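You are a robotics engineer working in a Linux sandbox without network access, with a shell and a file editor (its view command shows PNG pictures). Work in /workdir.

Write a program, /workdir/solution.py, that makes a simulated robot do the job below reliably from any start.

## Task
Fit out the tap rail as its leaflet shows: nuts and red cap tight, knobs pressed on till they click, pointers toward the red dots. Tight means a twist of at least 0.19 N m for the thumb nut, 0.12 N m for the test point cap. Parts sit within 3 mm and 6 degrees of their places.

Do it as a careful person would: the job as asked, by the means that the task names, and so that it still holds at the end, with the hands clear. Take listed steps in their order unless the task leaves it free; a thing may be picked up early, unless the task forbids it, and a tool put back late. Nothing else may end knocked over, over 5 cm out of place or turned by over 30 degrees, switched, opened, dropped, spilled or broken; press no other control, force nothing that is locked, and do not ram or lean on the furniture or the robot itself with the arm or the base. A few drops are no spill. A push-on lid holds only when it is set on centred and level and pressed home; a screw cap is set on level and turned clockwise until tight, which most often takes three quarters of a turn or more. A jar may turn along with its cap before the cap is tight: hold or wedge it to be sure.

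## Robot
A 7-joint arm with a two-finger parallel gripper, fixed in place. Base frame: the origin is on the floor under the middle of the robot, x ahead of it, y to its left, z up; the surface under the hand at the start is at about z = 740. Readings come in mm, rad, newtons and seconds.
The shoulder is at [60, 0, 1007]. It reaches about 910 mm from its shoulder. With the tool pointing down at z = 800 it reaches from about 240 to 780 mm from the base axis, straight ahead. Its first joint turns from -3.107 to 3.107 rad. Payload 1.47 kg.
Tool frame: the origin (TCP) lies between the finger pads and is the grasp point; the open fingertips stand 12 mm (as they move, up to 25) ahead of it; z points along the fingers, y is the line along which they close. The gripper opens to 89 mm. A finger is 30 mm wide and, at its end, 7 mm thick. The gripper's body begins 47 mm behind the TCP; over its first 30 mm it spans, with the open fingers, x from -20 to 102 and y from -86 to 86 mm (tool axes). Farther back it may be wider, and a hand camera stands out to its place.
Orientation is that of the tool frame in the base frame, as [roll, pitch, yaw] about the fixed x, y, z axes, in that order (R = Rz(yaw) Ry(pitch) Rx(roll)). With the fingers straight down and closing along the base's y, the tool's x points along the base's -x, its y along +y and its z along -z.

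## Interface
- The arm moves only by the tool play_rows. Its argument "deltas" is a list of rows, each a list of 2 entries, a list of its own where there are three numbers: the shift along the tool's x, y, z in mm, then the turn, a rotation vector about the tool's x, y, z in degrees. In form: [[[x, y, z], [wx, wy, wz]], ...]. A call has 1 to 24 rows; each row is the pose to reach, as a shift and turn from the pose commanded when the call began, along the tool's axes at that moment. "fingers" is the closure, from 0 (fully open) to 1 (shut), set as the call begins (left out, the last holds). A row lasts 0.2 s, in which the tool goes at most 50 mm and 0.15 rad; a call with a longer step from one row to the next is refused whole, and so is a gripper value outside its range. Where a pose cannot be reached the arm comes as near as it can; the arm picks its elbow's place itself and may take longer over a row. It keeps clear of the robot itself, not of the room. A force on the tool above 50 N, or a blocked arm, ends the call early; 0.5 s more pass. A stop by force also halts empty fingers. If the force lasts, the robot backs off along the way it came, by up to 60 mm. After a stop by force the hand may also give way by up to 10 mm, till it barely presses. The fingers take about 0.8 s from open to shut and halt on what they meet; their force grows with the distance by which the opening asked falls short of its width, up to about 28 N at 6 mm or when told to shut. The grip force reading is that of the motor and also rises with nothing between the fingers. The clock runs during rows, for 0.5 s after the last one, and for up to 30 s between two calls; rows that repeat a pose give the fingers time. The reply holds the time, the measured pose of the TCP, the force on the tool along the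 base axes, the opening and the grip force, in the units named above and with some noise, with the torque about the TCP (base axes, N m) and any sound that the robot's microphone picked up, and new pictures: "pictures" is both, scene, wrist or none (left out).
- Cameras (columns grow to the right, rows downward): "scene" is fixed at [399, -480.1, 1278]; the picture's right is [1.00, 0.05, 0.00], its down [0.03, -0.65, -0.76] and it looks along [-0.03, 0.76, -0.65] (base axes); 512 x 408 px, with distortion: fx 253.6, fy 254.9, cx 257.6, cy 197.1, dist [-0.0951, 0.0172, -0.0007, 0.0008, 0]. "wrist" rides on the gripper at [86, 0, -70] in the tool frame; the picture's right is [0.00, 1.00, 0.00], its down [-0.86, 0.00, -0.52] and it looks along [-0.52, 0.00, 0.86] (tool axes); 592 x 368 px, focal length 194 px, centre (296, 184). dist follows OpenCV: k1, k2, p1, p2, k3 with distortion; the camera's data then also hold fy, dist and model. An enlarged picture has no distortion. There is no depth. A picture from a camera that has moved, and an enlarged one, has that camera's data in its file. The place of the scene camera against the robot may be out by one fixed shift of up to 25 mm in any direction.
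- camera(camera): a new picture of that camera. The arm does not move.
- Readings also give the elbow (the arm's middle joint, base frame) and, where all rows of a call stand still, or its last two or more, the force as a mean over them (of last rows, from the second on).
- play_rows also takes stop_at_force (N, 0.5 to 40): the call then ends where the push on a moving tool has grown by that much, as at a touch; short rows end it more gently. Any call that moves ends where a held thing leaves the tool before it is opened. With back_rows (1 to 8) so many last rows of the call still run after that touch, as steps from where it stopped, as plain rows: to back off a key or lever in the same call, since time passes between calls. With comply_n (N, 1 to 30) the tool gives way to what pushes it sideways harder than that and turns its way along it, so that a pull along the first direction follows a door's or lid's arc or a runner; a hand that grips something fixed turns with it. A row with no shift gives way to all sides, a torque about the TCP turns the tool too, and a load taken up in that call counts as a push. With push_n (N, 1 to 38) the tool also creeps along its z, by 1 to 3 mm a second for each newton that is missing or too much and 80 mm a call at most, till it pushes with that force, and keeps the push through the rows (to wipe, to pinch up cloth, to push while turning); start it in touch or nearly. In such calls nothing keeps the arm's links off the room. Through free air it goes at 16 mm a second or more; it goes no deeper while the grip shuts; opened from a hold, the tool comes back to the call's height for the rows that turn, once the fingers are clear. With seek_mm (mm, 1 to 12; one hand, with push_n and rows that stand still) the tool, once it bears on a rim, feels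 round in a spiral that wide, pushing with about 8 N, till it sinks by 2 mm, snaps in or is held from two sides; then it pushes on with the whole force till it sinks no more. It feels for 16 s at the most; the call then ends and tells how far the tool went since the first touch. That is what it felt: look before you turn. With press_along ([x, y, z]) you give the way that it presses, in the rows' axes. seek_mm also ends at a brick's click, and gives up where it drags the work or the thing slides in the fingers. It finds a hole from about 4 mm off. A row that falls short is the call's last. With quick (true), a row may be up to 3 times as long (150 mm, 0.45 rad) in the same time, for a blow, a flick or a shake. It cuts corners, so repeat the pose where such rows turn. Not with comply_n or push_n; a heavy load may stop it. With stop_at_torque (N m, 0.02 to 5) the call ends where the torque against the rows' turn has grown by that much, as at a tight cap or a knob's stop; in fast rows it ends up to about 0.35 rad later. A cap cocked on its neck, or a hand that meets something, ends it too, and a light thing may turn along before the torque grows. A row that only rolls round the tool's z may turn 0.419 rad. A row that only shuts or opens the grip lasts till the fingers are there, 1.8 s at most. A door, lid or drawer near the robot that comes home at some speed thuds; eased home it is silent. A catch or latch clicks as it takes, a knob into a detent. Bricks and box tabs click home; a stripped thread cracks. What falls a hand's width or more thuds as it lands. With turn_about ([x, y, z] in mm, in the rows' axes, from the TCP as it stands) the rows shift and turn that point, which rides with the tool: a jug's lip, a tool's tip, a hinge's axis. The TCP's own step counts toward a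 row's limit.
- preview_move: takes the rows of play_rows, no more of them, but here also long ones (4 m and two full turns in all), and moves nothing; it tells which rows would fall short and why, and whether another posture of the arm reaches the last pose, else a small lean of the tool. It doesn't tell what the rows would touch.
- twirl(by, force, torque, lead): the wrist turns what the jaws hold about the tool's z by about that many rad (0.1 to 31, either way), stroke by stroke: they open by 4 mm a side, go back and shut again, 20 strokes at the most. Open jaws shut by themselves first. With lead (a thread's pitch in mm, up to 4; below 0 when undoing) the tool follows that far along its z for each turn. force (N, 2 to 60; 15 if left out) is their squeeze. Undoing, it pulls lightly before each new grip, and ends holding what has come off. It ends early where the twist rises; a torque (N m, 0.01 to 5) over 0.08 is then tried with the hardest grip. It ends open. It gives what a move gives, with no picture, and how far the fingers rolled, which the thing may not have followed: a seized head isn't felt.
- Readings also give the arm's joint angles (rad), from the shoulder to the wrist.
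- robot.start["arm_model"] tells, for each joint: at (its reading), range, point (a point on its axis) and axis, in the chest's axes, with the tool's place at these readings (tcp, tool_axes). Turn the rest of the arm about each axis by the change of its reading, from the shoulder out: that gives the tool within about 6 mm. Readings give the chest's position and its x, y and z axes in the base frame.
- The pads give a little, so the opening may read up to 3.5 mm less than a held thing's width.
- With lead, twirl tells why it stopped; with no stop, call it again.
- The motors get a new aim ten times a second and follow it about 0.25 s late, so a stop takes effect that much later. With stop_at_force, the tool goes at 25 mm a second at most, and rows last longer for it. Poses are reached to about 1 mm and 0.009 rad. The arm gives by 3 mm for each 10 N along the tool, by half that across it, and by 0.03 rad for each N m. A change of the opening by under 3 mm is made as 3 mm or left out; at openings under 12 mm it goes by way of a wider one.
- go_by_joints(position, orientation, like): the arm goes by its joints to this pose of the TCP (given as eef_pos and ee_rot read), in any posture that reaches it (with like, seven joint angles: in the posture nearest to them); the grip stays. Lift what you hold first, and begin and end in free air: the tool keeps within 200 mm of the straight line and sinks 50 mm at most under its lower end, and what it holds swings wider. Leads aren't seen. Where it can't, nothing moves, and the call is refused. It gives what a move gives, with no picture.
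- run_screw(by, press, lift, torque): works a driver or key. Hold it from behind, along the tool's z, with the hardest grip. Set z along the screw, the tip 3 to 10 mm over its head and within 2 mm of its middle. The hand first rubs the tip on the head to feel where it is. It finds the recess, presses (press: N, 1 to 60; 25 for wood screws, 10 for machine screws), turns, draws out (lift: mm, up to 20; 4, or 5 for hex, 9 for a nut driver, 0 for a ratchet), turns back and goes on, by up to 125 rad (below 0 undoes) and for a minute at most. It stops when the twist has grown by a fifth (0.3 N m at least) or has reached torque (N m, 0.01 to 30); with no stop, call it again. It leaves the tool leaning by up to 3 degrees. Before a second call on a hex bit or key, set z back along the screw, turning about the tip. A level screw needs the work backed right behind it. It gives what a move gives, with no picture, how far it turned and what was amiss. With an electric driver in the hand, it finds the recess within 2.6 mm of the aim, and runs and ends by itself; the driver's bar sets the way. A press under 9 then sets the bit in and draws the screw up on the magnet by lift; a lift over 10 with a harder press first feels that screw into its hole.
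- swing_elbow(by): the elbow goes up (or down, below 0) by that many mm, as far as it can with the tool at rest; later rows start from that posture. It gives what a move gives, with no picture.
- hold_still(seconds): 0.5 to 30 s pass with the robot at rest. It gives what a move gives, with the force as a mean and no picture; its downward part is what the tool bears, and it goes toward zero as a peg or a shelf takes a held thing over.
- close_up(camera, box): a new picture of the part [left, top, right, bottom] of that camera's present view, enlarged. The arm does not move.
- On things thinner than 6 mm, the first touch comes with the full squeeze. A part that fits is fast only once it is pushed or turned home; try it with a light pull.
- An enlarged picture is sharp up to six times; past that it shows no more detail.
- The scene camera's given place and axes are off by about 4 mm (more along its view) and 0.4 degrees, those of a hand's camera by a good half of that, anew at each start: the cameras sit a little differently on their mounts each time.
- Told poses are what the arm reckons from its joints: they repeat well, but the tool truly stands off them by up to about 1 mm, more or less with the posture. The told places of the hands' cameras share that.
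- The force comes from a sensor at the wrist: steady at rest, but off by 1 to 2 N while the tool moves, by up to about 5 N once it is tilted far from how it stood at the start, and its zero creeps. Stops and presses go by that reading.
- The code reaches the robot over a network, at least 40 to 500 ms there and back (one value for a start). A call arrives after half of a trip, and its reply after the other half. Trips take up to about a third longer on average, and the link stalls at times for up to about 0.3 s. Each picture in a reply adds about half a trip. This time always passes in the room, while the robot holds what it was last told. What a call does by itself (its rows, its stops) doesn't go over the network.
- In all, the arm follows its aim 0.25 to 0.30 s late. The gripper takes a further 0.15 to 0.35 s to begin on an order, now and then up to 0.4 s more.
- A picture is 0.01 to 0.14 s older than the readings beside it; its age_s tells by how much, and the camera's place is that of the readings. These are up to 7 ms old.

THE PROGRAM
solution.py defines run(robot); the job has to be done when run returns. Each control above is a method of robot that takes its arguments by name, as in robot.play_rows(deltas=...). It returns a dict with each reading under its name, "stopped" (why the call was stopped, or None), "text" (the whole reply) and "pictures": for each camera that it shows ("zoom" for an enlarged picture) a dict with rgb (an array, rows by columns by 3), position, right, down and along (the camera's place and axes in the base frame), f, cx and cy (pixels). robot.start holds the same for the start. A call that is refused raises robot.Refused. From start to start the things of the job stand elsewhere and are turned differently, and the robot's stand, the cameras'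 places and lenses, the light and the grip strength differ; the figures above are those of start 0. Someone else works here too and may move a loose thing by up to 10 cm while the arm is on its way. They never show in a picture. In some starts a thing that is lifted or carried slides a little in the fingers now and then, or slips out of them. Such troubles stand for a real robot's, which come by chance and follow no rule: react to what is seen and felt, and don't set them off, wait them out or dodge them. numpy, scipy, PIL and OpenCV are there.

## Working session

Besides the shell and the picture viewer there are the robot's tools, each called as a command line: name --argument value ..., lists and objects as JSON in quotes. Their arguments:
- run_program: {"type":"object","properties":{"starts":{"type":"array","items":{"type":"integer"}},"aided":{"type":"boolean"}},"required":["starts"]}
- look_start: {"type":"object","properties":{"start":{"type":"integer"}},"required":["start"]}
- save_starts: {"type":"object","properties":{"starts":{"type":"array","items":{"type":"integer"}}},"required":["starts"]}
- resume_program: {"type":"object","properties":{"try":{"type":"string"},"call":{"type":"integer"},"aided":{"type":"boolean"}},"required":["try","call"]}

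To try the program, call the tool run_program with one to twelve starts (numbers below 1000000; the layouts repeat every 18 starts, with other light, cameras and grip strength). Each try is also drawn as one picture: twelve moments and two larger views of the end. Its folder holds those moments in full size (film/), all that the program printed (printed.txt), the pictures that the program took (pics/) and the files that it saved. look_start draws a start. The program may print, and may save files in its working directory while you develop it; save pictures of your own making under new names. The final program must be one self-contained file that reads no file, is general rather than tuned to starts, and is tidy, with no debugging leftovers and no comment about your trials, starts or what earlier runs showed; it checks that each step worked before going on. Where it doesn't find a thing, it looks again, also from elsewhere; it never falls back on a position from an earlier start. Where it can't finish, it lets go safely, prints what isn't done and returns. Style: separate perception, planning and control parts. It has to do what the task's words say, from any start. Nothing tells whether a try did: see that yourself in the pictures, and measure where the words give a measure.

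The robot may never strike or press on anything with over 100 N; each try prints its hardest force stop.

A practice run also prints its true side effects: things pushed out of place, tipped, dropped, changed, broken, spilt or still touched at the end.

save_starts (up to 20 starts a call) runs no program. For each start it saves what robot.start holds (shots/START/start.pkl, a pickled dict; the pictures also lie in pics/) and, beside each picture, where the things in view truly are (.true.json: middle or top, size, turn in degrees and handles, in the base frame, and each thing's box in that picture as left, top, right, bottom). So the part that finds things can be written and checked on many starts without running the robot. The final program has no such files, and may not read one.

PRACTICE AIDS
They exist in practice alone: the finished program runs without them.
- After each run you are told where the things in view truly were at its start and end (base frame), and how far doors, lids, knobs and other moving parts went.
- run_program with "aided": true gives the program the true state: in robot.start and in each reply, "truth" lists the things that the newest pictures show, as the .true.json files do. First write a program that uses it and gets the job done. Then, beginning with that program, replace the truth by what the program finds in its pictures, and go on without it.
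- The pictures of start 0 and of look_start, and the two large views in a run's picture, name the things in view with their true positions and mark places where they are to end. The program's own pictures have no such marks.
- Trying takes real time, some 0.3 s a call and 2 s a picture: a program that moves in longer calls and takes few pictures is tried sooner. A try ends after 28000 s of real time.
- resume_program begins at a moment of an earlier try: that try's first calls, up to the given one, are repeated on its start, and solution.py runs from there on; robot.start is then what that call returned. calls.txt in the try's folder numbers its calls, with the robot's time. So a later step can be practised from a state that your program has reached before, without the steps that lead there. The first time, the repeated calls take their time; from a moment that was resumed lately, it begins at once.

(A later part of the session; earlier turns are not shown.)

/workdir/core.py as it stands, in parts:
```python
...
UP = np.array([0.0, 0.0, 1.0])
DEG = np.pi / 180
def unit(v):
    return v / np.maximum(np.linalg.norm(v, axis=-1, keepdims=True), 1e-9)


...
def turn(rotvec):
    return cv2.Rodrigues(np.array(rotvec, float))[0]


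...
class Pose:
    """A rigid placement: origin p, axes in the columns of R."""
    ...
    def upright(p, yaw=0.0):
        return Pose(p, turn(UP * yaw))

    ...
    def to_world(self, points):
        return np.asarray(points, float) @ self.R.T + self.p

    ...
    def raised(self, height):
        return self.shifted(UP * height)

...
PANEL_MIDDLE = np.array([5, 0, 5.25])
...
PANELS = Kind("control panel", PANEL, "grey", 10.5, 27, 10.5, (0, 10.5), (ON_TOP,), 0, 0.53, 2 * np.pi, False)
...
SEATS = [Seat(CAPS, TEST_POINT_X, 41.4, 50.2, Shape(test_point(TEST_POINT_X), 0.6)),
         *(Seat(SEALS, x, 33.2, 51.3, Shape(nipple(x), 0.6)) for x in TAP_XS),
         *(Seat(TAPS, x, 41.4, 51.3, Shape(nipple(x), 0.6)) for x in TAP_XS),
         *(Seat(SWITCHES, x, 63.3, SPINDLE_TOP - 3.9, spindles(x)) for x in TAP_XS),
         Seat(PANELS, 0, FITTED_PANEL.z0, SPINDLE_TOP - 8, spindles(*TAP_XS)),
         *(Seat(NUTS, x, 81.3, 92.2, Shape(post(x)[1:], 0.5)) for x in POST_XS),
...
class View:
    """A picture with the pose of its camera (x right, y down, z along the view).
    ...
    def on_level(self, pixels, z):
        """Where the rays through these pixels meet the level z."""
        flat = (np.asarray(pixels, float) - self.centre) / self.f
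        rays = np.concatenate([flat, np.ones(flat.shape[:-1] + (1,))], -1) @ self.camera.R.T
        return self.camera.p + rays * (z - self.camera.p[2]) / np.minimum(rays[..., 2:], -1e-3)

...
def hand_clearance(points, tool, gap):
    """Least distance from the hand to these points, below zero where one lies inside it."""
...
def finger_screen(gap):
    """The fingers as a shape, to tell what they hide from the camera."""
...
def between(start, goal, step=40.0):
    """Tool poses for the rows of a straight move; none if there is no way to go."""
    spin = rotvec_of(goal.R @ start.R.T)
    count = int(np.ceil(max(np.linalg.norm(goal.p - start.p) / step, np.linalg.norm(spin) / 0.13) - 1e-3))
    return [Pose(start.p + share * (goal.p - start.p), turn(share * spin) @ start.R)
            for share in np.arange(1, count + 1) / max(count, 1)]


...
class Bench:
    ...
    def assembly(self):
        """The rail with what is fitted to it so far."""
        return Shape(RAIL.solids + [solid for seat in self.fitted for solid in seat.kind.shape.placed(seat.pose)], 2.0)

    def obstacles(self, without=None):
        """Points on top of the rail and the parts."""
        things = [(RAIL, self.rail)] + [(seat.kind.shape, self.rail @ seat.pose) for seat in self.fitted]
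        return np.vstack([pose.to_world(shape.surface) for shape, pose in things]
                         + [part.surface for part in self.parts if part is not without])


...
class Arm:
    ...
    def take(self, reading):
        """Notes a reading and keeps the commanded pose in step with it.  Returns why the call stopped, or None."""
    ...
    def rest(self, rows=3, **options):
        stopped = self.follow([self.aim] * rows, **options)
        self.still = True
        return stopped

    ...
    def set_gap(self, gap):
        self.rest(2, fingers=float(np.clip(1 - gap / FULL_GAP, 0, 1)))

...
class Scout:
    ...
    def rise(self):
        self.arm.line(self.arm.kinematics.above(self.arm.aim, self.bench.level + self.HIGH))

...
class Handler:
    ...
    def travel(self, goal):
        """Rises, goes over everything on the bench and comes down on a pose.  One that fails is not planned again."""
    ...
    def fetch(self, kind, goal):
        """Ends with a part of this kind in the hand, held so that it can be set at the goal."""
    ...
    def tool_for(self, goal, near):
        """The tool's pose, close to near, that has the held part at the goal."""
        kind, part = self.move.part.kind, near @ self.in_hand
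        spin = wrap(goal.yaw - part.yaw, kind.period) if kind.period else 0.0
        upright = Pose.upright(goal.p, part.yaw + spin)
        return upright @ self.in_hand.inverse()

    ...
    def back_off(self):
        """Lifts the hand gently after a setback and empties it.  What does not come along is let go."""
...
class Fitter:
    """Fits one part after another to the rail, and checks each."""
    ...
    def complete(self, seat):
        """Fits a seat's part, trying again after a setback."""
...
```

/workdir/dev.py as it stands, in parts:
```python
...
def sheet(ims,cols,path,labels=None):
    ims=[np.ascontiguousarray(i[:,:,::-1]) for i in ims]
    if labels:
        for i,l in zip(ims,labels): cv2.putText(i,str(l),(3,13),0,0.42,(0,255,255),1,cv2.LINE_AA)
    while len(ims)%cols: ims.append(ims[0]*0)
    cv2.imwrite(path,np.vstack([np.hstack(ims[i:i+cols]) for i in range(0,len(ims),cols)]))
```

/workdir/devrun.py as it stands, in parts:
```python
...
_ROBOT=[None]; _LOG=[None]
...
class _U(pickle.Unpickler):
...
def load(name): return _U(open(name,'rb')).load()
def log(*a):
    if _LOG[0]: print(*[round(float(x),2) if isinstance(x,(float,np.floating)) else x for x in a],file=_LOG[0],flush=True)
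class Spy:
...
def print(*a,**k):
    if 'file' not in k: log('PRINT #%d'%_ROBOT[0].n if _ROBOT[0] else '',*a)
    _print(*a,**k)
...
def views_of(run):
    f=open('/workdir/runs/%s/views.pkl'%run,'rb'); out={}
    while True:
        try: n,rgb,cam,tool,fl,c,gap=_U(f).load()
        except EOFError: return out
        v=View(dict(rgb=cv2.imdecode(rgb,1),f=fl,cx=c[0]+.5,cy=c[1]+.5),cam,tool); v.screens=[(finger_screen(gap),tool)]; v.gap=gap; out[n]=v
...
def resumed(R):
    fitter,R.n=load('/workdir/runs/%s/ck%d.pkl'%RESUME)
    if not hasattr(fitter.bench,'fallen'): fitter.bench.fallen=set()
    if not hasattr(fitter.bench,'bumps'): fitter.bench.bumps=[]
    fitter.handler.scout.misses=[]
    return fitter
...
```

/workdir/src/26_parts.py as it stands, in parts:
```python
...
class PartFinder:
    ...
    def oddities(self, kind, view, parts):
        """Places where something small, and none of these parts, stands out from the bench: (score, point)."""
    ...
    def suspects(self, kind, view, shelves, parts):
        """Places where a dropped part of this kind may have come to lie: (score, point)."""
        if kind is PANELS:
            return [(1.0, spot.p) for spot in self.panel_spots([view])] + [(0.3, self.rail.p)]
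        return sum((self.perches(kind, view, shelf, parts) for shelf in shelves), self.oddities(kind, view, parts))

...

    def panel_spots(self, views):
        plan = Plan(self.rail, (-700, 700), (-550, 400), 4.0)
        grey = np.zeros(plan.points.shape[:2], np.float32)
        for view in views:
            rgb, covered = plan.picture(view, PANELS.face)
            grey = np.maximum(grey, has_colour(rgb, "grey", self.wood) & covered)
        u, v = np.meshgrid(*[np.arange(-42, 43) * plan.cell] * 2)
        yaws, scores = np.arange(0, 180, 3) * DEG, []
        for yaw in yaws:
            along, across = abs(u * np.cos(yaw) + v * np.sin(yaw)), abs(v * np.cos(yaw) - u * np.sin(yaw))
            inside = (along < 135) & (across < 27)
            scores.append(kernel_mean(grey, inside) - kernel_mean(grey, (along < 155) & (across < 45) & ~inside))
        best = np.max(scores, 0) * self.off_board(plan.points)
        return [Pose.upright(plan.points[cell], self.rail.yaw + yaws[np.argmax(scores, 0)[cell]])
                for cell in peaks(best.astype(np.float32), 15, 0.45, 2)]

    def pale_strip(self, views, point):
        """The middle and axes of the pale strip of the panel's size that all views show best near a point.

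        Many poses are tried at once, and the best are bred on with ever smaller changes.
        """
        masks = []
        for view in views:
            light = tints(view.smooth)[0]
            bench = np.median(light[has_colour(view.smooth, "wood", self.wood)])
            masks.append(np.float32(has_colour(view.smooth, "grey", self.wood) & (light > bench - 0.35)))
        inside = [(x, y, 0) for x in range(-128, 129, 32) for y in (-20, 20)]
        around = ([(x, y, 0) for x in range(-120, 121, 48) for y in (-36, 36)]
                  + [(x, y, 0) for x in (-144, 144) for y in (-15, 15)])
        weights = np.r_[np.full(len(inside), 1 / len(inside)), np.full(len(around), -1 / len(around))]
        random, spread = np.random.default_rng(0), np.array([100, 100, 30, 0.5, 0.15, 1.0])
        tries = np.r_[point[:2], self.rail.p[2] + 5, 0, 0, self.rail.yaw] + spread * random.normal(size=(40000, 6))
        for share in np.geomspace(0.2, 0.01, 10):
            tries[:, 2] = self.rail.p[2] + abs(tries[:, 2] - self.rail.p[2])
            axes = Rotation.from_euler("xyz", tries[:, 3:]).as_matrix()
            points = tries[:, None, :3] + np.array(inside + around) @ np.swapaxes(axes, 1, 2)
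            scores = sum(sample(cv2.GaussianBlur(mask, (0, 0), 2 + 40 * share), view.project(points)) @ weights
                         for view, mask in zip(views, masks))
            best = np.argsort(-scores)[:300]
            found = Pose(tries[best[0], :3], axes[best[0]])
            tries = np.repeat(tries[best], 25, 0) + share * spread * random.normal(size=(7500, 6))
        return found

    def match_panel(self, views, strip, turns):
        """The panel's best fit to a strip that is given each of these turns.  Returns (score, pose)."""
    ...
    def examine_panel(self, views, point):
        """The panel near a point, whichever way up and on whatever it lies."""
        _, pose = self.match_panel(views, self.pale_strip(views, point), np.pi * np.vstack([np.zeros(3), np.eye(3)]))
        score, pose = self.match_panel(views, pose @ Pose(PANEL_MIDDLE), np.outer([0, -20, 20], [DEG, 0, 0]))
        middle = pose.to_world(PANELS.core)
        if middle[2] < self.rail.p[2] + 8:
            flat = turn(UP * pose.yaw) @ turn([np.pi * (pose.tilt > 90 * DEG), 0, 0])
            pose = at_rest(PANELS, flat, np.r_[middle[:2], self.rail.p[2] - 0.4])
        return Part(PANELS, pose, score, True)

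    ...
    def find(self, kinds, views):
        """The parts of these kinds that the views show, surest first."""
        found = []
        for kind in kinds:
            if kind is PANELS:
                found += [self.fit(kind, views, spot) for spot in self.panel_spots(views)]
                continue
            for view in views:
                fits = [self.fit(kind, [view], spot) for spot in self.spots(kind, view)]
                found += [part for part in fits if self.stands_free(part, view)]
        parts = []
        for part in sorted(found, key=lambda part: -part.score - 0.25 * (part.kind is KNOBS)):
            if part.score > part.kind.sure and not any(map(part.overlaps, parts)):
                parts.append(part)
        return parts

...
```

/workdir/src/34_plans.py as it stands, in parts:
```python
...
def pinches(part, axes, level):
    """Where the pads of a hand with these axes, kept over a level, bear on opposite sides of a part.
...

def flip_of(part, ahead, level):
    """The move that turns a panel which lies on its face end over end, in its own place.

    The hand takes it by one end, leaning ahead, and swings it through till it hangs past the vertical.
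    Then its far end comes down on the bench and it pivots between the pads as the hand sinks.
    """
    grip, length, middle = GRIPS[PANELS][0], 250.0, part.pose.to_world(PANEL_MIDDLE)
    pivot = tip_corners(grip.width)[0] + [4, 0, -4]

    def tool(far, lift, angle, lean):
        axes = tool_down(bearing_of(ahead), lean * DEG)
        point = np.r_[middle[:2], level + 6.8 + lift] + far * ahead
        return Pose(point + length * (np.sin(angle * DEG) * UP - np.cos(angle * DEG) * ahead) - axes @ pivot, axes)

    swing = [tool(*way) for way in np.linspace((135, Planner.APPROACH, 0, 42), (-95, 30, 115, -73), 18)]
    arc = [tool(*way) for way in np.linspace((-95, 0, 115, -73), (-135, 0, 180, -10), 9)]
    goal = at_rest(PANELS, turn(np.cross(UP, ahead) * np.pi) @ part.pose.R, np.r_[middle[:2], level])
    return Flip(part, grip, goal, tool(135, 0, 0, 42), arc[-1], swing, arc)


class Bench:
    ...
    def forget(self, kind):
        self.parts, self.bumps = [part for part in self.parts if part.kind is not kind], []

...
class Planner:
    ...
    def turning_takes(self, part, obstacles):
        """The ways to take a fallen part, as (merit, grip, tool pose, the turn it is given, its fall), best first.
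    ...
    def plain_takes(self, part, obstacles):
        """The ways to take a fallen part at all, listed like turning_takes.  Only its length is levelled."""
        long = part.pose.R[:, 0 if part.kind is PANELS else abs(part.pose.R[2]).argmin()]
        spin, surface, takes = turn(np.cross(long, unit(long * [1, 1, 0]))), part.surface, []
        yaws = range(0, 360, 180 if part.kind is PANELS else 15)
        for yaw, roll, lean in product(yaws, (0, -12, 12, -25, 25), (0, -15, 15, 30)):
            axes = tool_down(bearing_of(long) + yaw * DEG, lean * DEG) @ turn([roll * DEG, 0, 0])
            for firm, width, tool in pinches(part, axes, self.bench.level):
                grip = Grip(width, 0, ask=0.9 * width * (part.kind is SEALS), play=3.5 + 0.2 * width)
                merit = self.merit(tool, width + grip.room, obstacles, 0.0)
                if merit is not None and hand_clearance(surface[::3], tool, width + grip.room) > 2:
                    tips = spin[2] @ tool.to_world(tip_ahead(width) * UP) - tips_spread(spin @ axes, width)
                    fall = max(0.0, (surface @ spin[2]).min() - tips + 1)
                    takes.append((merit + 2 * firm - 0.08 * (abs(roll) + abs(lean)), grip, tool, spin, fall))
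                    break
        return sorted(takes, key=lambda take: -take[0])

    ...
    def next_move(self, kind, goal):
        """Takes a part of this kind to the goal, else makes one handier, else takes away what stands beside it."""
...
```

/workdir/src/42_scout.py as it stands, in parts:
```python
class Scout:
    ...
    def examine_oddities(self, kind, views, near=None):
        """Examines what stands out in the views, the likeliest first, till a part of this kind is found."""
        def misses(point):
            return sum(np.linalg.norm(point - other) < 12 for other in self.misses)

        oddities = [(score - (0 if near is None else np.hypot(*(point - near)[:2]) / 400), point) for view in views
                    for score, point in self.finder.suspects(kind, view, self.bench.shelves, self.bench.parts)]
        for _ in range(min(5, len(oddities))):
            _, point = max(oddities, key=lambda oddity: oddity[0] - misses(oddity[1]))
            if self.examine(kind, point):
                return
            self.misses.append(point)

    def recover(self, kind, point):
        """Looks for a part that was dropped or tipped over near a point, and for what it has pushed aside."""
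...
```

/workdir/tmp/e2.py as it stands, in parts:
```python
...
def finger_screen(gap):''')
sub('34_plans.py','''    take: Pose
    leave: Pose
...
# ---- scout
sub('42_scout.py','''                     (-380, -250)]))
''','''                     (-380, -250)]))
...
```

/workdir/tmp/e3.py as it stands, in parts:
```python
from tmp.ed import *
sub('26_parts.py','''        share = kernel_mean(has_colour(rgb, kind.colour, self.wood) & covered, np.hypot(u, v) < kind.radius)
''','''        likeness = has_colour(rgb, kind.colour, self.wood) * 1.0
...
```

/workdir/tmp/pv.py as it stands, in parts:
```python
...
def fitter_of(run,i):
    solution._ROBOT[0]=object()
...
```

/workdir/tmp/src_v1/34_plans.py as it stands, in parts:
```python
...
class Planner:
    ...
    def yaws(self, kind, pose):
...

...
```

```bash
cd /workdir; cat > tmp/e.py <<'EOF'
from tmp.ed import *
sub('26_parts.py','''            return [(1.0, spot.p) for spot in self.panel_spots([view])] + [(0.3, self.rail.p)]''',
'''            return [(score, spot.p) for score, spot in self.panel_spots([view])] + [(0.75, self.rail.p)]''')
sub('26_parts.py','''    def panel_spots(self, views):
''','''    def panel_spots(self, views):
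        """Places on the bench where a grey strip of the panel's size lies: (score, pose)."""
''')
sub('26_parts.py','''        return [Pose.upright(plan.points[cell], self.rail.yaw + yaws[np.argmax(scores, 0)[cell]])
''','''        return [(best[cell], Pose.upright(plan.points[cell], self.rail.yaw + yaws[np.argmax(scores, 0)[cell]]))
''')
sub('26_parts.py','for spot in self.panel_spots(views)]','for _, spot in self.panel_spots(views)]')
EOF
./py tmp/e.py; grep -n "panel_spots" src/*.py
cat > exp.py <<'EOF'
PLAN=[(-30,0,125),(20,15,125),(-66,0,14),(10,-8,120),(60,0,75)]
def place(f,y,yaw,z):
    h,arm,b=f.handler,f.arm,f.bench
    seat=SEATS[10]
    for _ in range(4):
        try:
            h.fetch(PANELS,b.rail@seat.pose)
            goal=b.rail@Pose.upright([0,y,z],yaw*DEG)
            tool=h.tool_for(goal,h.move.leave)
            while hand_clearance(b.obstacles(),tool,64)<2: tool=tool.raised(4)
            log('PLACE',y,yaw,z,'at',(tool@h.in_hand).p[2]-b.level)
            h.travel(tool); arm.set_gap(62); arm.rest(6); return
        except Setback as e:
            print('in test',e); h.back_off()
def run(robot):
    R=_ROBOT[0]=Spy(robot); _LOG[0]=open('log.txt','w'); _T0[0]=_time.time()
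    globals()['RESUME']=('055_start92',10)
    f=resumed(R)
    for way in PLAN:
        try:
            place(f,*way)
            if f.handler.move is not None:
                f.handler.back_off()
        except Setback as e: print('Stopped',e)
    for seat in SEATS[10:11]:
        try: f.complete(seat)
        except Setback as e: print('Stopped',e); break
    f.handler.back_off(); f.handler.scout.rise()
EOF
./mkexp; grep -n "PLACE\|PRINT" runs/076_start92/log.txt | head -40
```

```text
src/26_parts.py:132:            return [(score, spot.p) for score, spot in self.panel_spots([view])] + [(0.75, self.rail.p)]
src/26_parts.py:161:    def panel_spots(self, views):
src/26_parts.py:281:                found += [self.fit(kind, views, spot) for _, spot in self.panel_spots(views)]
4:PLACE -66 0 14 at 62.0
21:PLACE -55 6 16 at 76.0
36:PLACE 84 0 14 at 54.0
48:PLACE -100 12 22 at 22.0
63:PLACE 60 0 75 at 75.0
83:PLACE -30 0 125 at 125.0
132:PRINT #1247 in test the arm did not arrive: stopped in row 3: the held thing left the tool; the commanded pose is now the measured one
143:PLACE 20 15 125 at 125.0
161:PRINT #1509 control panel at x = 0 on the rail: no control panel was found
175:PRINT #1684 control panel at x = 0 on the rail: no control panel was found
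189:PRINT #1856 control panel at x = 0 on the rail: no control panel was found
203:PRINT #2025 control panel at x = 0 on the rail: no control panel was found
217:PRINT #2198 control panel at x = 0 on the rail: no control panel was found
231:PRINT #2373 control panel at x = 0 on the rail: no control panel was found
245:PRINT #2537 control panel at x = 0 on the rail: no control panel was found
259:PRINT #2714 control panel at x = 0 on the rail: no control panel was found
260:PRINT #2714 Stopped the control panel at x = 0 on the rail could not be fitted
```

```bash
cd /workdir; sed -i 's/PLAN=.*/PLAN=[(20,15,125),(10,-8,120),(-30,0,125),(0,25,115)]/; s/h.travel(tool); arm.set_gap(62); arm.rest(6); return/h.travel(tool); arm.set_gap(62); arm.rest(6); arm.line(arm.aim.raised(40)); arm.set_gap(0); return/' exp.py; sed -i 's/for _ in range(4):/for _ in range(3):/' exp.py; ./mkexp; cat exp.py | head -16
```

```text
PLAN=[(20,15,125),(10,-8,120),(-30,0,125),(0,25,115)]
def place(f,y,yaw,z):
    h,arm,b=f.handler,f.arm,f.bench
    seat=SEATS[10]
    for _ in range(3):
        try:
            h.fetch(PANELS,b.rail@seat.pose)
            goal=b.rail@Pose.upright([0,y,z],yaw*DEG)
            tool=h.tool_for(goal,h.move.leave)
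            while hand_clearance(b.obstacles(),tool,64)<2: tool=tool.raised(4)
            log('PLACE',y,yaw,z,'at',(tool@h.in_hand).p[2]-b.level)
            h.travel(tool); arm.set_gap(62); arm.rest(6); arm.line(arm.aim.raised(40)); arm.set_gap(0); return
        except Setback as e:
            print('in test',e); h.back_off()
def run(robot):
    R=_ROBOT[0]=Spy(robot); _LOG[0]=open('log.txt','w'); _T0[0]=_time.time()
```

resume_program --try "055_start92" --call 427

```text
start 92: the program ran to its end; ended at 8171 s after 2966 calls; force stops 1, the hardest at 58 N; side effects: none; picture: runs/077_start92/film.png
truly, at the start (base frame, mm): tap seal middle [300.0, -460.0, 744.0], turned 41.0 degrees; gas tap middle [401.0, -563.0, 776.0], turned 103.0 degrees; spark switch middle [172.0, -480.0, 746.0], turned -139.0 degrees; bezel middle [312.0, -398.0, 744.0], turned -104.0 degrees; tap seal middle [384.0, -333.0, 744.0], turned 32.0 degrees; gas tap middle [167.0, -346.0, 776.0], turned -49.0 degrees; spark switch middle [-47.0, -695.0, 746.0], turned 143.0 degrees; bezel middle [60.0, -420.0, 744.0], turned 165.0 degrees; tap seal middle [434.0, -635.0, 744.0], turned 168.0 degrees; gas tap middle [486.0, -396.0, 776.0], turned -40.0 degrees; spark switch middle [-126.0, -684.0, 746.0], turned 168.0 degrees; bezel middle [135.0, -417.0, 744.0], turned 84.0 degrees; control panel middle [202.0, -664.0, 745.0], turned 179.0 degrees; control knob middle [-116.0, -623.0, 753.0], turned -33.0 degrees; control knob middle [-147.0, -516.0, 753.0], turned 45.0 degrees; control knob middle [-35.0, -483.0, 753.0], turned 84.0 degrees
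truly, at the end (base frame, mm): gas tap middle [165.0, -557.0, 818.0], turned -179.0 degrees; spark switch middle [95.0, -543.0, 811.0], turned -1.0 degrees; bezel middle [312.0, -398.0, 744.0], turned -104.0 degrees; gas tap middle [95.0, -557.0, 818.0], turned 179.0 degrees; spark switch middle [165.0, -543.0, 811.0], turned 1.0 degrees; bezel middle [60.0, -420.0, 744.0], turned 165.0 degrees; gas tap middle [235.0, -557.0, 818.0], turned -180.0 degrees; spark switch middle [235.0, -542.0, 810.0], turned 180.0 degrees; bezel middle [135.0, -417.0, 744.0], turned 84.0 degrees; control panel middle [381.0, -292.0, 767.0], turned 0.0 degrees; control knob middle [-116.0, -623.0, 753.0], turned -33.0 degrees; control knob middle [-147.0, -516.0, 753.0], turned 45.0 degrees; control knob middle [-35.0, -483.0, 753.0], turned 84.0 degrees; thumb nut middle [246.0, -466.0, 747.0], turned -40.0 degrees; thumb nut middle [208.0, -414.0, 747.0], turned -79.0 degrees; test point cap middle [-13.0, -543.0, 790.0], turned 89.0 degrees
in test no control panel was found
in test no control panel was found
in test no control panel was found
in test no control panel was found
in test no control panel was found
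in test no control panel was found
in test no control panel was found
in test no control panel was found
in test no control panel was found
control panel at x = 0 on the rail: no control panel was found
control panel at x = 0 on the rail: no control panel was found
control panel at x = 0 on the rail: no control panel was found
control panel at x = 0 on the rail: no control panel was found
control panel at x = 0 on the rail: no control panel was found
control panel at x = 0 on the rail: no control panel was found
control panel at x = 0 on the rail: no control panel was found
control panel at x = 0 on the rail: no control panel was found
Stopped the control panel at x = 0 on the rail could not be fitted
```

```bash
cd /workdir; head -70 runs/077_start92/log.txt | cut -c1-230
```

```text
   next_move Move control panel direct tilt 0 -> 0 grip 54+14 lean 0 -> 0 clear 17.19 20.62
   look_at control panel [ 206.43 -664.36] -> 0.81 [ 0.13 -0.43  0.27] 0.03
   grasp gap 54.0 28.4 [-4.77  0.   25.14] foot z -0.51
PLACE 20 15 125 at 125.0
   holds_something False 0.0
   examine #461 control panel [ 164.97 -543.04] -> 0.57 [ 129.19 -579.35  816.78] axis [ 0.07 -0.81  0.58]
   next_move Move control panel RELOCATE to [ 374.93 -287.13  763.54] tilt 55 -> 51 grip 16+14 lean -15 -> 7 clear 10.76 60.0
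   look_at control panel [ 128.82 -575.08] -> 0.52 [-0.24  0.29 -0.  ] 0.09
   grasp gap 11.5 27.6 [15.34  0.   46.22] foot z 70.8
   feel met at [0.85 0.11 2.68] [-0.2  -0.36  2.16] [ 0.08 -0.02  0.05]
   examine #499 control panel [ 208.96 -137.04] -> 0.26 [ 384.65 -305.23  753.65] axis [-0.   -0.06 -1.  ]
   examine #511 control panel [ 164.97 -543.04] -> 0.3 [ 105.69 -532.75  755.13] axis [-0.06 -0.54 -0.84]
   put_down #511
   survey 0 knob 0.82 -116,-622; knob 0.79 -35,-483; bezel 0.86 134,-416; knob 0.59 -148,-515; bezel 0.81 60,-420; thumb n 0.79 246,-465; bezel 0.78 312,-398; thumb n 0.74 208,-413;
   examine #544 control panel [ 280.98 -749.04] -> 0.41 [ 301.18 -757.65  745.97] axis [0. 0. 1.]
   examine #556 control panel [-295.03 -473.06] -> 0.18 [-187.84 -443.57  745.97] axis [0. 0. 1.]
   examine #565 control panel [ 340.98 -749.04] -> 0.42 [ 286.58 -757.85  745.97] axis [0. 0. 1.]
   examine #578 control panel [-183.02 -581.05] -> 0.22 [-188.18 -576.99  745.97] axis [0. 0. 1.]
   examine #590 control panel [-303.04 -201.06] -> 0.29 [-291.28 -188.07  745.97] axis [0. 0. 1.]
   survey 1 knob 0.78 -35,-484; knob 0.77 -116,-623; knob 0.73 -148,-516; bezel 0.83 60,-420; thumb n 0.83 207,-414; bezel 0.79 134,-417; thumb n 0.78 246,-466; bezel 0.76 312,-398;
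   examine #632 control panel [ 376.97 -277.04] -> 0.26 [ 375.24 -311.28  798.14] axis [ 0.   -0.4  -0.92]
   examine #644 control panel [-267.03 -385.06] -> 0.23 [-182.5  -381.98  757.29] axis [ 0.72 -0.    0.7 ]
   examine #656 control panel [-175.03 -489.05] -> 0.24 [-187.42 -286.75  745.97] axis [-0. -0. -1.]
   examine #665 control panel [  80.98 -833.04] -> 0.46 [ 144.19 -758.9   745.97] axis [0. 0. 1.]
   examine #674 control panel [ 352.98 -845.04] -> 0.24 [ 565.23 -844.26  753.39] axis [-0.54 -0.27  0.8 ]
PRINT #674 in test no control panel was found
   survey 0 knob 0.81 -116,-623; knob 0.79 -35,-483; bezel 0.86 135,-416; knob 0.60 -148,-516; bezel 0.81 60,-420; thumb n 0.78 246,-466; bezel 0.78 312,-398; thumb n 0.75 208,-414;
   examine #711 control panel [ 384.97 -297.03] -> 0.27 [ 375.06 -311.58  795.2 ] axis [ 0.   -0.29 -0.96]
   examine #723 control panel [ 612.97 -465.03] -> 0.41 [ 378.7  -274.78  750.11] axis [ 0.01 -0.22 -0.97]
   examine #732 control panel [ 280.98 -749.04] -> 0.32 [ 282.38 -743.06  768.55] axis [ 0.02 -0.95 -0.3 ]
   examine #744 control panel [ 164.97 -543.04] -> 0.38 [ 105.33 -531.56  757.98] axis [-0.   -0.65 -0.76]
   examine #756 control panel [-295.03 -473.06] -> 0.18 [-187.64 -446.25  745.97] axis [0. 0. 1.]
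   survey 1 knob 0.77 -35,-483; knob 0.77 -116,-623; knob 0.71 -148,-516; bezel 0.84 60,-420; thumb n 0.81 208,-414; bezel 0.79 134,-417; thumb n 0.78 246,-466; bezel 0.76 312,-398;
   examine #798 control panel [-431.03 -409.06] -> 0.31 [-178.84 -290.33  745.97] axis [-0. -0. -1.]
   examine #810 control panel [-187.03 -301.05] -> 0.22 [-188.14 -291.94  745.97] axis [0. 0. 1.]
   examine #819 control panel [-135.02 -865.05] -> 0.28 [-320.13 -772.09  751.43] axis [-0.07 -0.01  1.  ]
   examine #828 control panel [ 144.98 -865.04] -> 0.39 [ 123.27 -759.58  745.97] axis [0. 0. 1.]
   examine #841 control panel [ 496.97 -473.03] -> 0.47 [ 375.44 -292.43  768.54] axis [-0.01  1.   -0.01]
PRINT #841 in test no control panel was found
   survey 0 knob 0.82 -116,-622; knob 0.80 -35,-483; bezel 0.86 135,-416; knob 0.60 -148,-515; bezel 0.81 60,-420; thumb n 0.79 246,-466; bezel 0.77 312,-398; thumb n 0.74 208,-414;
   examine #876 control panel [ 340.98 -749.04] -> 0.41 [ 286.07 -757.49  745.97] axis [0. 0. 1.]
   examine #889 control panel [-183.02 -581.05] -> 0.24 [-186.72 -587.35  745.97] axis [ 0.  0. -1.]
   examine #901 control panel [-303.04 -201.06] -> 0.25 [-291.81 -184.21  750.55] axis [-0.   -0.24 -0.97]
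   examine #913 control panel [ 376.97 -281.04] -> 0.29 [ 375.94 -311.32  803.99] axis [ 0.   -0.2  -0.98]
   examine #925 control panel [-187.03 -309.05] -> 0.22 [-187.66 -292.82  745.97] axis [0. 0. 1.]
   survey 1 knob 0.77 -35,-484; knob 0.77 -116,-623; knob 0.71 -149,-517; bezel 0.83 60,-420; thumb n 0.82 208,-414; bezel 0.79 135,-417; thumb n 0.78 246,-466; bezel 0.77 312,-399;
   examine #965 control panel [-379.02 -769.06] -> 0.16 [-490.49 -693.86  745.97] axis [0. 0. 1.]
   examine #976 control panel [-379.02 -769.06] -> 0.16 [-489.59 -693.75  745.97] axis [0. 0. 1.]
   examine #989 control panel [-175.03 -489.05] -> 0.19 [-188.11 -459.79  745.97] axis [0. 0. 1.]
   examine #998 control panel [  80.98 -833.04] -> 0.46 [ 142.48 -759.96  749.62] axis [-0.    0.3   0.95]
   examine #1010 control panel [-431.03 -409.06] -> 0.31 [-179.13 -299.05  745.97] axis [ 0.  0. -1.]
PRINT #1010 in test no control panel was found
   survey 0 knob 0.82 -116,-622; knob 0.79 -35,-483; bezel 0.87 135,-417; knob 0.61 -148,-515; bezel 0.81 60,-420; bezel 0.78 312,-399; thumb n 0.78 246,-466; thumb n 0.73 208,-414;
   examine #1047 control panel [-387.03 -301.06] -> 0.29 [-289.78 -186.18  745.97] axis [-0.  0. -1.]
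   examine #1059 control panel [ 384.97 -297.03] -> 0.27 [ 374.65 -311.88  795.34] axis [ 0.   -0.29 -0.96]
   examine #1071 control panel [-387.03 -301.06] -> 0.28 [-290.17 -186.15  745.97] axis [ 0.  0. -1.]
   examine #1083 control panel [ 164.97 -543.04] -> 0.29 [ 105.47 -532.79  758.87] axis [-0.06 -0.52 -0.85]
   examine #1092 control panel [ 280.98 -749.04] -> 0.31 [ 282.67 -743.92  768.08] axis [ 0.02 -0.95 -0.33]
   survey 1 knob 0.77 -35,-484; knob 0.75 -116,-623; knob 0.71 -148,-516; bezel 0.84 60,-420; thumb n 0.81 208,-414; bezel 0.79 134,-417; thumb n 0.78 246,-466; bezel 0.76 312,-399;
   examine #1131 control panel [ 356.98 -837.04] -> 0.24 [ 566.3  -831.42  752.12] axis [-0.53 -0.2   0.82]
   examine #1141 control panel [-135.02 -865.05] -> 0.28 [ -85.55 -772.19  751.94] axis [-0.01  0.38  0.92]
   examine #1150 control panel [ 144.98 -865.04] -> 0.4 [ 105.97 -760.34  745.97] axis [ 0. -0. -1.]
   examine #1163 control panel [ 620.97 -469.03] -> 0.22 [ 766.74 -458.78  745.97] axis [0. 0. 1.]
   examine #1175 control panel [ 376.97 -277.04] -> 0.26 [ 375.41 -311.32  798.3 ] axis [ 0.01 -0.39 -0.92]
PRINT #1175 in test no control panel was found
   survey 0 knob 0.82 -116,-622; knob 0.79 -35,-483; bezel 0.86 135,-416; knob 0.61 -148,-515; bezel 0.81 60,-420; thumb n 0.78 247,-465; bezel 0.77 313,-398; thumb n 0.74 209,-413;
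   examine #1212 control panel [-295.03 -473.06] -> 0.18 [-187.85 -446.72  745.97] axis [0. 0. 1.]
   examine #1221 control panel [ 340.98 -749.04] -> 0.42 [ 287.27 -758.16  745.97] axis [0. 0. 1.]
   examine #1235 control panel [-187.02 -581.05] -> 0.22 [-187.96 -576.76  745.97] axis [0. 0. 1.]
   examine #1247 control panel [-303.04 -201.06] -> 0.25 [-292.26 -185.23  751.63] axis [-0.   -0.23 -0.97]
```

```bash
cd /workdir; cat > tmp/t9.py <<'EOF'
from tmp.pc import *
import re,pickle
RUN='077_start92'
def views_upto(run,last):
    f=open('/workdir/runs/%s/views.pkl'%run,'rb'); out={}
    while True:
        try: n,rgb,cam,tool,fl,c,gap=solution._U(f).load()
        except EOFError: return out
        if n>last: return out
        v=View(dict(rgb=cv2.imdecode(rgb,1),f=fl,cx=c[0]+.5,cy=c[1]+.5),cam,tool); v.screens=[(finger_screen(gap),tool)]; v.gap=gap; out[n]=v
V=views_upto(RUN,1100); f=fitter_of('055_start92',10); b=f.bench; F=f.handler.scout.finder
ex=[(int(m.group(1)),np.array([float(m.group(2)),float(m.group(3)),b.level]),float(m.group(4))) for m in re.finditer(r'examine #(\d+) control panel \[\s*(\S+)\s+(\S+)\s*\] -> (\S+)',open('runs/%s/log.txt'%RUN).read()) if int(m.group(1))<=1100]
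cases=[]
for n,p,s in ex:
    prev=max([m for m,_,_ in ex if m<n],default=0)
    vs=[V[k] for k in sorted(V) if max(prev,n-13)<k<=n and abs(V[k].f/V[n].f-1)<.02]
    for v in vs: v.screens=v.screens[:1]+[(b.assembly(),b.rail)]
    cases.append((n,p,s,vs))
if __name__=='__main__':
    ims=[];lab=[]
    for k in sorted(V):
        if 455<k<500 or 620<k<=632: ims.append(cv2.resize(V[k].rgb,(400,250))); lab.append(k)
    sheet(ims,4,'tmp/a.png',lab)
EOF
./py tmp/t9.py
```

```text
(no output)
```

View /workdir/tmp/a.png

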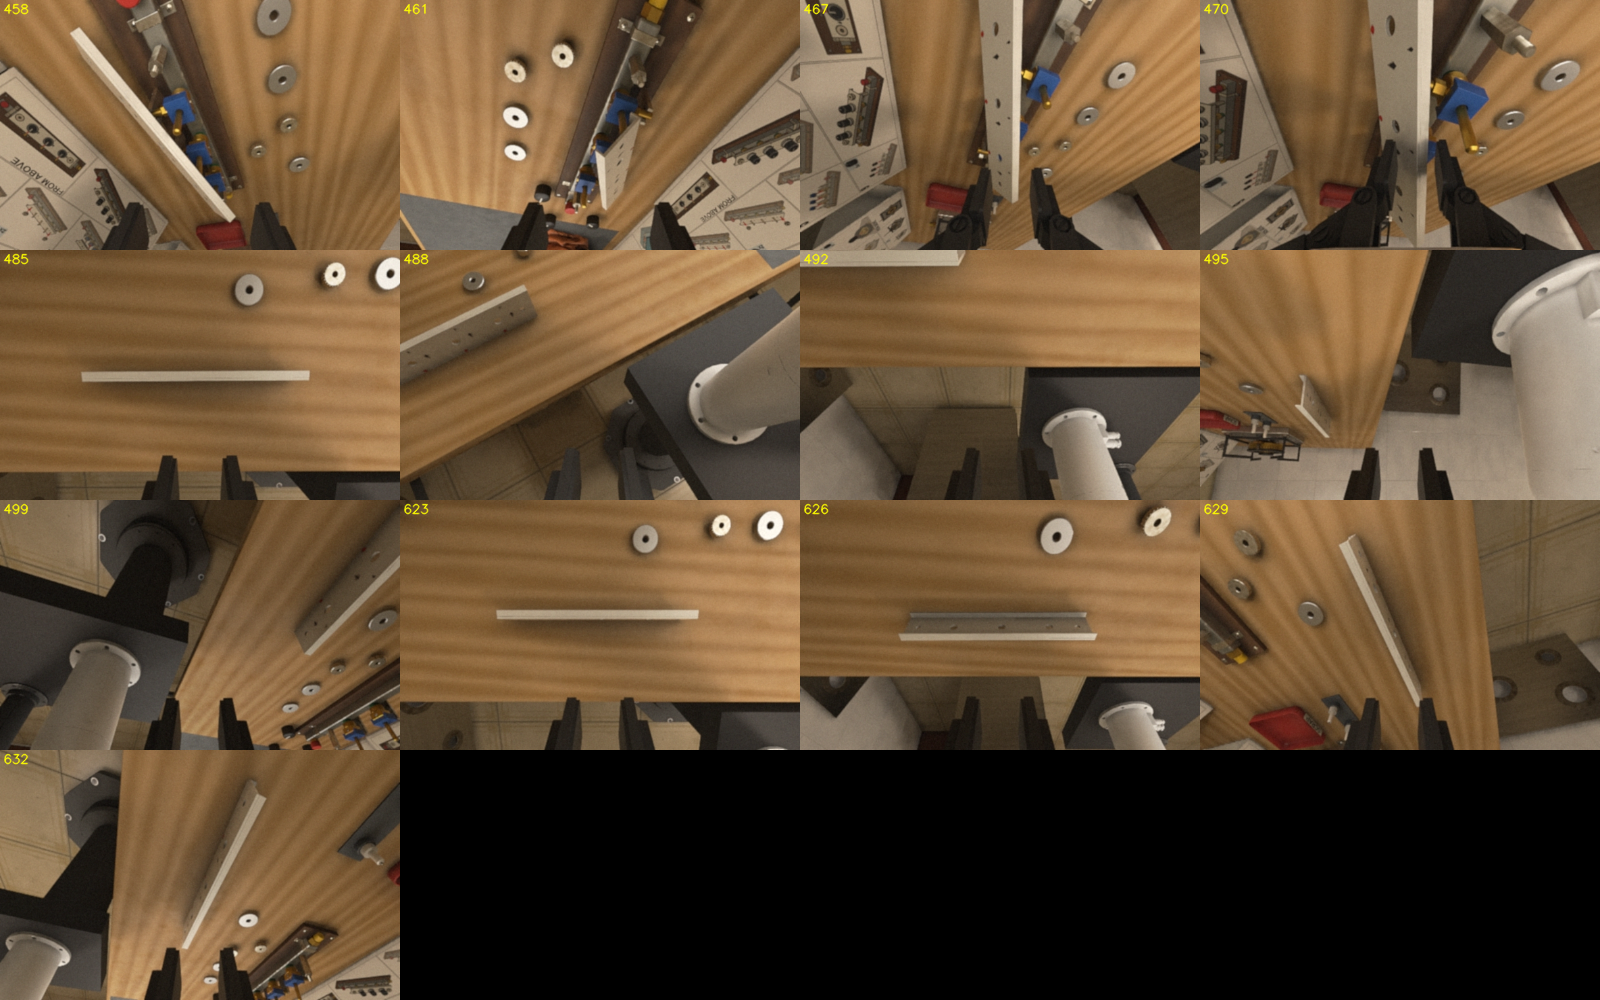

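```bash
cd /workdir; cat > tmp/e.py <<'EOF'
from tmp.ed import *
sub('26_parts.py','''    def pale_strip(self, views, point):
        """The middle and axes of the pale strip of the panel's size that all views show best near a point.
''','''    def pale_strip(self, views, point, half_width, height):
        """The middle and axes of the pale strip of the panel's length that all views show best near a point.
''')
sub('26_parts.py','''        inside = [(x, y, 0) for x in range(-128, 129, 32) for y in (-20, 20)]
        around = ([(x, y, 0) for x in range(-120, 121, 48) for y in (-36, 36)]
                  + [(x, y, 0) for x in (-144, 144) for y in (-15, 15)])
''','''        inside = [(x, side * 0.74 * half_width, 0) for x in range(-128, 129, 32) for side in (-1, 1)]
        around = ([(x, side * (half_width + 9), 0) for x in range(-120, 121, 48) for side in (-1, 1)]
                  + [(x, side * 0.55 * half_width, 0) for x in (-144, 144) for side in (-1, 1)])
''')
sub('26_parts.py','''        tries = np.r_[point[:2], self.rail.p[2] + 5, 0, 0, self.rail.yaw] + spread * random.normal(size=(40000, 6))
''','''        tries = np.r_[point[:2], self.rail.p[2] + height, 0, 0, self.rail.yaw] + spread * random.normal(size=(40000, 6))
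''')
between('26_parts.py','        _, pose = self.match_panel(views, self.pale_strip','        middle = pose.to_world(PANELS.core)','''        half_turns = np.pi * np.vstack([np.zeros(3), np.eye(3)])
        _, pose = self.match_panel(views, self.pale_strip(views, point, 27, 5), half_turns)
        score, pose = self.match_panel(views, pose @ Pose(PANEL_MIDDLE), np.outer([0, -20, 20], [DEG, 0, 0]))
        if score < PANELS.sure:  # it may stand on one of its rims
            rim = self.pale_strip(views, point, 4, 54)
            on_rim = Pose([*rim.p[:2], self.rail.p[2] + 27], turn(UP * rim.yaw) @ turn([np.pi / 2, 0, 0]))
            score, pose = self.match_panel(views, on_rim, half_turns)
''')
sub('34_plans.py','''def flip_of(part''','''def levelling(part, long, closing):
    """The turn that levels a part's long axis.  A panel held by its faces is also leaned over, to fall face up."""
    spin, facing = turn(np.cross(long, unit(long * [1, 1, 0]))), closing @ part.pose.R[:, 2]
    if part.kind is not PANELS or abs(facing) < 0.7:
        return spin
    face = spin @ closing * np.sign(facing)
    return turn(unit(np.cross(face, UP)) * (32 * DEG - np.arcsin(face[2]))) @ spin


def flip_of(part''')
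sub('34_plans.py','''        spin, surface, takes = turn(np.cross(long, unit(long * [1, 1, 0]))), part.surface, []
''','''        surface, takes = part.surface, []
''')
sub('34_plans.py','''            for firm, width, tool in pinches(part, axes, self.bench.level):
''','''            spin = levelling(part, long, axes[:, 1])
            for firm, width, tool in pinches(part, axes, self.bench.level):
''')
sub('34_plans.py','''listed like turning_takes.  Only its length is levelled."""''','''listed like turning_takes."""''')
EOF
./py tmp/e.py; ./mkexp
cat > tmp/t10.py <<'EOF'
from tmp.t9 import *
import time
from multiprocessing import Pool
def one(c):
    n,p,s,vs=c
    t=time.time(); part=F.examine_panel(vs,p)
    out='%d old %.2f new %.2f %s tilt %.0f axis %s %.0fs'%(n,s,part.score,part.pose.to_world(PANEL_MIDDLE).round(),part.pose.tilt/DEG,part.pose.R[:,2],time.time()-t)
    if part.score>.5:
        b.forget(PANELS); b.parts.append(part); t=time.time()
        m=f.planner.next_move(PANELS,b.rail@SEATS[10].pose)
        out+='\n   move %s %.0fs'%(m and (type(m).__name__,round(m.grip.width),m.take.p,m.take.R[:,2],m.leave.p,m.leave.R[:,2],m.goal.p,m.goal.tilt/DEG),time.time()-t)
    return out
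if __name__=='__main__':
    with Pool(2) as P:
        for o in P.imap(one,[c for c in cases if c[0] in (461,499,544,632,711,723,841,913,1059,511)]): print(o,flush=True)
EOF
time OMP_NUM_THREADS=1 timeout 550 ./py tmp/t10.py
```

```text
461 old 0.57 new 0.57 [ 125. -581.  815.] tilt 55 axis [ 0.07 -0.81  0.58] 16s
   move ('Move', 16, array([ 129.68, -564.95,  860.55]), array([ 0.24,  0.1 , -0.97]), array([ 398.35, -314.61,  781.81]), array([ 0.12,  0.53, -0.84]), array([ 419.93, -284.77,  751.19]), np.float64(19.287223629829967)) 2s
499 old 0.26 new 0.45 [ 382. -292.  765.] tilt 92 axis [ 0.01  1.   -0.04] 25s
511 old 0.30 new 0.40 [  90. -535.  757.] tilt 95 axis [-0.01  1.   -0.08] 24s
544 old 0.41 new 0.37 [ 288. -735.  776.] tilt 87 axis [-0.02  1.    0.05] 19s
632 old 0.26 new 0.55 [ 381. -291.  767.] tilt 92 axis [-0.01  1.   -0.03] 30s
   move ('Move', 11, array([ 375.59, -290.07,  810.68]), array([ 0.,  0., -1.]), array([ 389.98, -305.52,  804.55]), array([-0.  ,  0.53, -0.85]), array([ 389.97, -287.57,  764.44]), np.float64(59.727077007810124)) 6s
711 old 0.27 new 0.49 [ 381. -292.  767.] tilt 91 axis [ 0.01 -1.   -0.03] 27s
723 old 0.41 new 0.37 [ 413. -292.  770.] tilt 91 axis [-0.    1.   -0.02] 27s
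841 old 0.47 new 0.47 [ 380. -292.  769.] tilt 90 axis [-0.01  1.   -0.01] 29s
913 old 0.29 new 0.51 [ 381. -291.  767.] tilt 91 axis [-0.01  1.   -0.02] 28s
   move ('Move', 11, array([ 385.57, -290.33,  810.86]), array([ 0.,  0., -1.]), array([ 404.78, -305.72,  804.32]), array([ 0.  ,  0.53, -0.85]), array([ 404.97, -287.54,  764.31]), np.float64(59.1877005589724)) 6s
1059 old 0.27 new 0.50 [ 381. -292.  767.] tilt 91 axis [ 0.01 -1.   -0.03] 26s
   move ('Move', 11, array([ 375.68, -292.89,  810.51]), array([ 0.,  0., -1.]), array([ 314.72, -275.43,  804.45]), array([ 0.  , -0.53, -0.85]), array([ 314.97, -293.52,  764.37]), np.float64(59.4371486686524)) 8s
real	2m22.660s
user	4m29.051s
sys	0m2.405s
```

```bash
cd /workdir; cat > tmp/e.py <<'EOF'
from tmp.ed import *
sub('26_parts.py','''            score, pose = self.match_panel(views, on_rim, half_turns)
''','''            score, pose = self.match_panel(views, on_rim, half_turns)
            score *= 1.2  # its faces are then in shade
''')
sub('42_scout.py','''        for _ in range(min(5, len(oddities))):
''','''        if kind is PANELS and near is not None:
            oddities.append((0.55, near))
        for _ in range(min(5, len(oddities))):
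''')
EOF
./py tmp/e.py; sed -n 480,490p runs/077_start92/calls.txt | cut -c1-150
cat > exp.py <<'EOF'
def run(robot):
    R=_ROBOT[0]=Spy(robot); _LOG[0]=open('log.txt','w'); _T0[0]=_time.time()
    globals()['RESUME']=('055_start92',10)
    f=resumed(R); Fitter.ATTEMPTS=2
    f.arm.take(robot.start); f.bench.forget(PANELS)
    f.handler.scout.recover(PANELS,np.array([375.,-287,741]))
    try: f.complete(SEATS[10])
    except Setback as e: print('Stopped',e)
    f.handler.back_off(); f.handler.scout.rise()
EOF
./mkexp
```

```text
480 856.3 s play_rows
481 858.3 s play_rows
482 859.2 s play_rows
483 862.5 s go_by_joints
484 863.2 s play_rows
485 863.3 s close_up
486 866.4 s go_by_joints
487 867.2 s play_rows
488 867.2 s close_up
489 868.1 s play_rows
490 871.3 s go_by_joints
```

```bash
cd /workdir; cat > tmp/e.py <<'EOF'
from tmp.ed import *
sub('42_scout.py','''        if kind is PANELS and near is not None:
            oddities.append((0.55, near))
''','')
sub('26_parts.py','''            return [(score, spot.p) for score, spot in self.panel_spots([view])] + [(0.75, self.rail.p)]''',
'''            unseen = [(0.75, self.rail.p), (0.5, view.on_level(view.size / 2, self.rail.p[2]))]
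            return [(score, spot.p) for score, spot in self.panel_spots([view])] + unseen''')
EOF
./py tmp/e.py; ./mkexp
```

```text
(no output)
```

resume_program --try "077_start92" --call 482

```text
start 92: the program ran to its end; ended at 974 s after 42 calls; force stops 1, the hardest at 58 N; side effects: none; picture: runs/078_start92/film.png
truly, at the start (base frame, mm): tap seal middle [300.0, -460.0, 744.0], turned 41.0 degrees; gas tap middle [401.0, -563.0, 776.0], turned 103.0 degrees; spark switch middle [172.0, -480.0, 746.0], turned -139.0 degrees; bezel middle [312.0, -398.0, 744.0], turned -104.0 degrees; tap seal middle [384.0, -333.0, 744.0], turned 32.0 degrees; gas tap middle [167.0, -346.0, 776.0], turned -49.0 degrees; spark switch middle [-47.0, -695.0, 746.0], turned 143.0 degrees; bezel middle [60.0, -420.0, 744.0], turned 165.0 degrees; tap seal middle [434.0, -635.0, 744.0], turned 168.0 degrees; gas tap middle [486.0, -396.0, 776.0], turned -40.0 degrees; spark switch middle [-126.0, -684.0, 746.0], turned 168.0 degrees; bezel middle [135.0, -417.0, 744.0], turned 84.0 degrees; control panel middle [202.0, -664.0, 745.0], turned 179.0 degrees; control knob middle [-116.0, -623.0, 753.0], turned -33.0 degrees; control knob middle [-147.0, -516.0, 753.0], turned 45.0 degrees; control knob middle [-35.0, -483.0, 753.0], turned 84.0 degrees
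truly, at the end (base frame, mm): tap seal middle [235.0, -544.0, 778.0], turned 72.0 degrees; gas tap middle [165.0, -557.0, 818.0], turned -179.0 degrees; spark switch middle [95.0, -543.0, 811.0], turned -1.0 degrees; bezel middle [312.0, -398.0, 744.0], turned -104.0 degrees; tap seal middle [165.0, -544.0, 778.0], turned 32.0 degrees; gas tap middle [95.0, -557.0, 818.0], turned 179.0 degrees; spark switch middle [165.0, -543.0, 811.0], turned 1.0 degrees; bezel middle [60.0, -420.0, 744.0], turned 165.0 degrees; gas tap middle [235.0, -557.0, 818.0], turned -180.0 degrees; spark switch middle [235.0, -542.0, 810.0], turned 180.0 degrees; bezel middle [135.0, -417.0, 744.0], turned 84.0 degrees; control panel middle [381.0, -292.0, 767.0], turned 0.0 degrees; control knob middle [-116.0, -623.0, 753.0], turned -33.0 degrees; control knob middle [-147.0, -516.0, 753.0], turned 45.0 degrees; control knob middle [-35.0, -483.0, 753.0], turned 84.0 degrees; thumb nut middle [246.0, -466.0, 747.0], turned -40.0 degrees
control panel at x = 0 on the rail: the control panel is not between the fingers
control panel at x = 0 on the rail: the control panel is not between the fingers
Stopped the control panel at x = 0 on the rail could not be fitted
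```

```bash
cd /workdir; cat runs/078_start92/log.txt | cut -c1-230; cat > tmp/t11.py <<'EOF'
from tmp.pc import *
V=solution.views_of(sys.argv[1])
ims=[cv2.resize(V[k].rgb,(400,250)) for k in sorted(V)]
sheet(ims[-16:],4,'tmp/a.png',sorted(V)[-16:])
EOF
./py tmp/t11.py 078_start92
```

```text
   examine #442 control panel [ 375.34 -287.42] -> 0.55 [ 376.02 -291.96  767.34] axis [ 0.01 -1.   -0.04]
SEAT 10 control panel at x = 0 on the rail call 442 t 877.7 real 41 j [-0.48  0.17  0.02  1.77 -0.22  1.41 -0.75]
   sight_seated 0.22 [-0.1  -0.03 -2.98] 0.19
   next_move Move control panel RELOCATE to [ 329.97 -293.48  764.55] tilt 92 -> 60 grip 11+14 lean 0 -> 0 clear 60.0 60.0
   look_at control panel [ 375.99 -286.71] -> 0.47 [-0.11  1.9   0.  ] 0.08
PRINT #454 control panel at x = 0 on the rail: the control panel is not between the fingers
   sight_seated 0.22 [-0.06 -0.07 -3.26] 0.49
   next_move Move control panel RELOCATE to [ 314.97 -293.48  764.55] tilt 92 -> 60 grip 11+14 lean 0 -> 0 clear 60.0 60.0
   look_at control panel [ 375.88 -284.82] -> 0.49 [-0.25 -0.41  0.  ] -0.0
PRINT #467 control panel at x = 0 on the rail: the control panel is not between the fingers
PRINT #467 Stopped the control panel at x = 0 on the rail could not be fitted
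```

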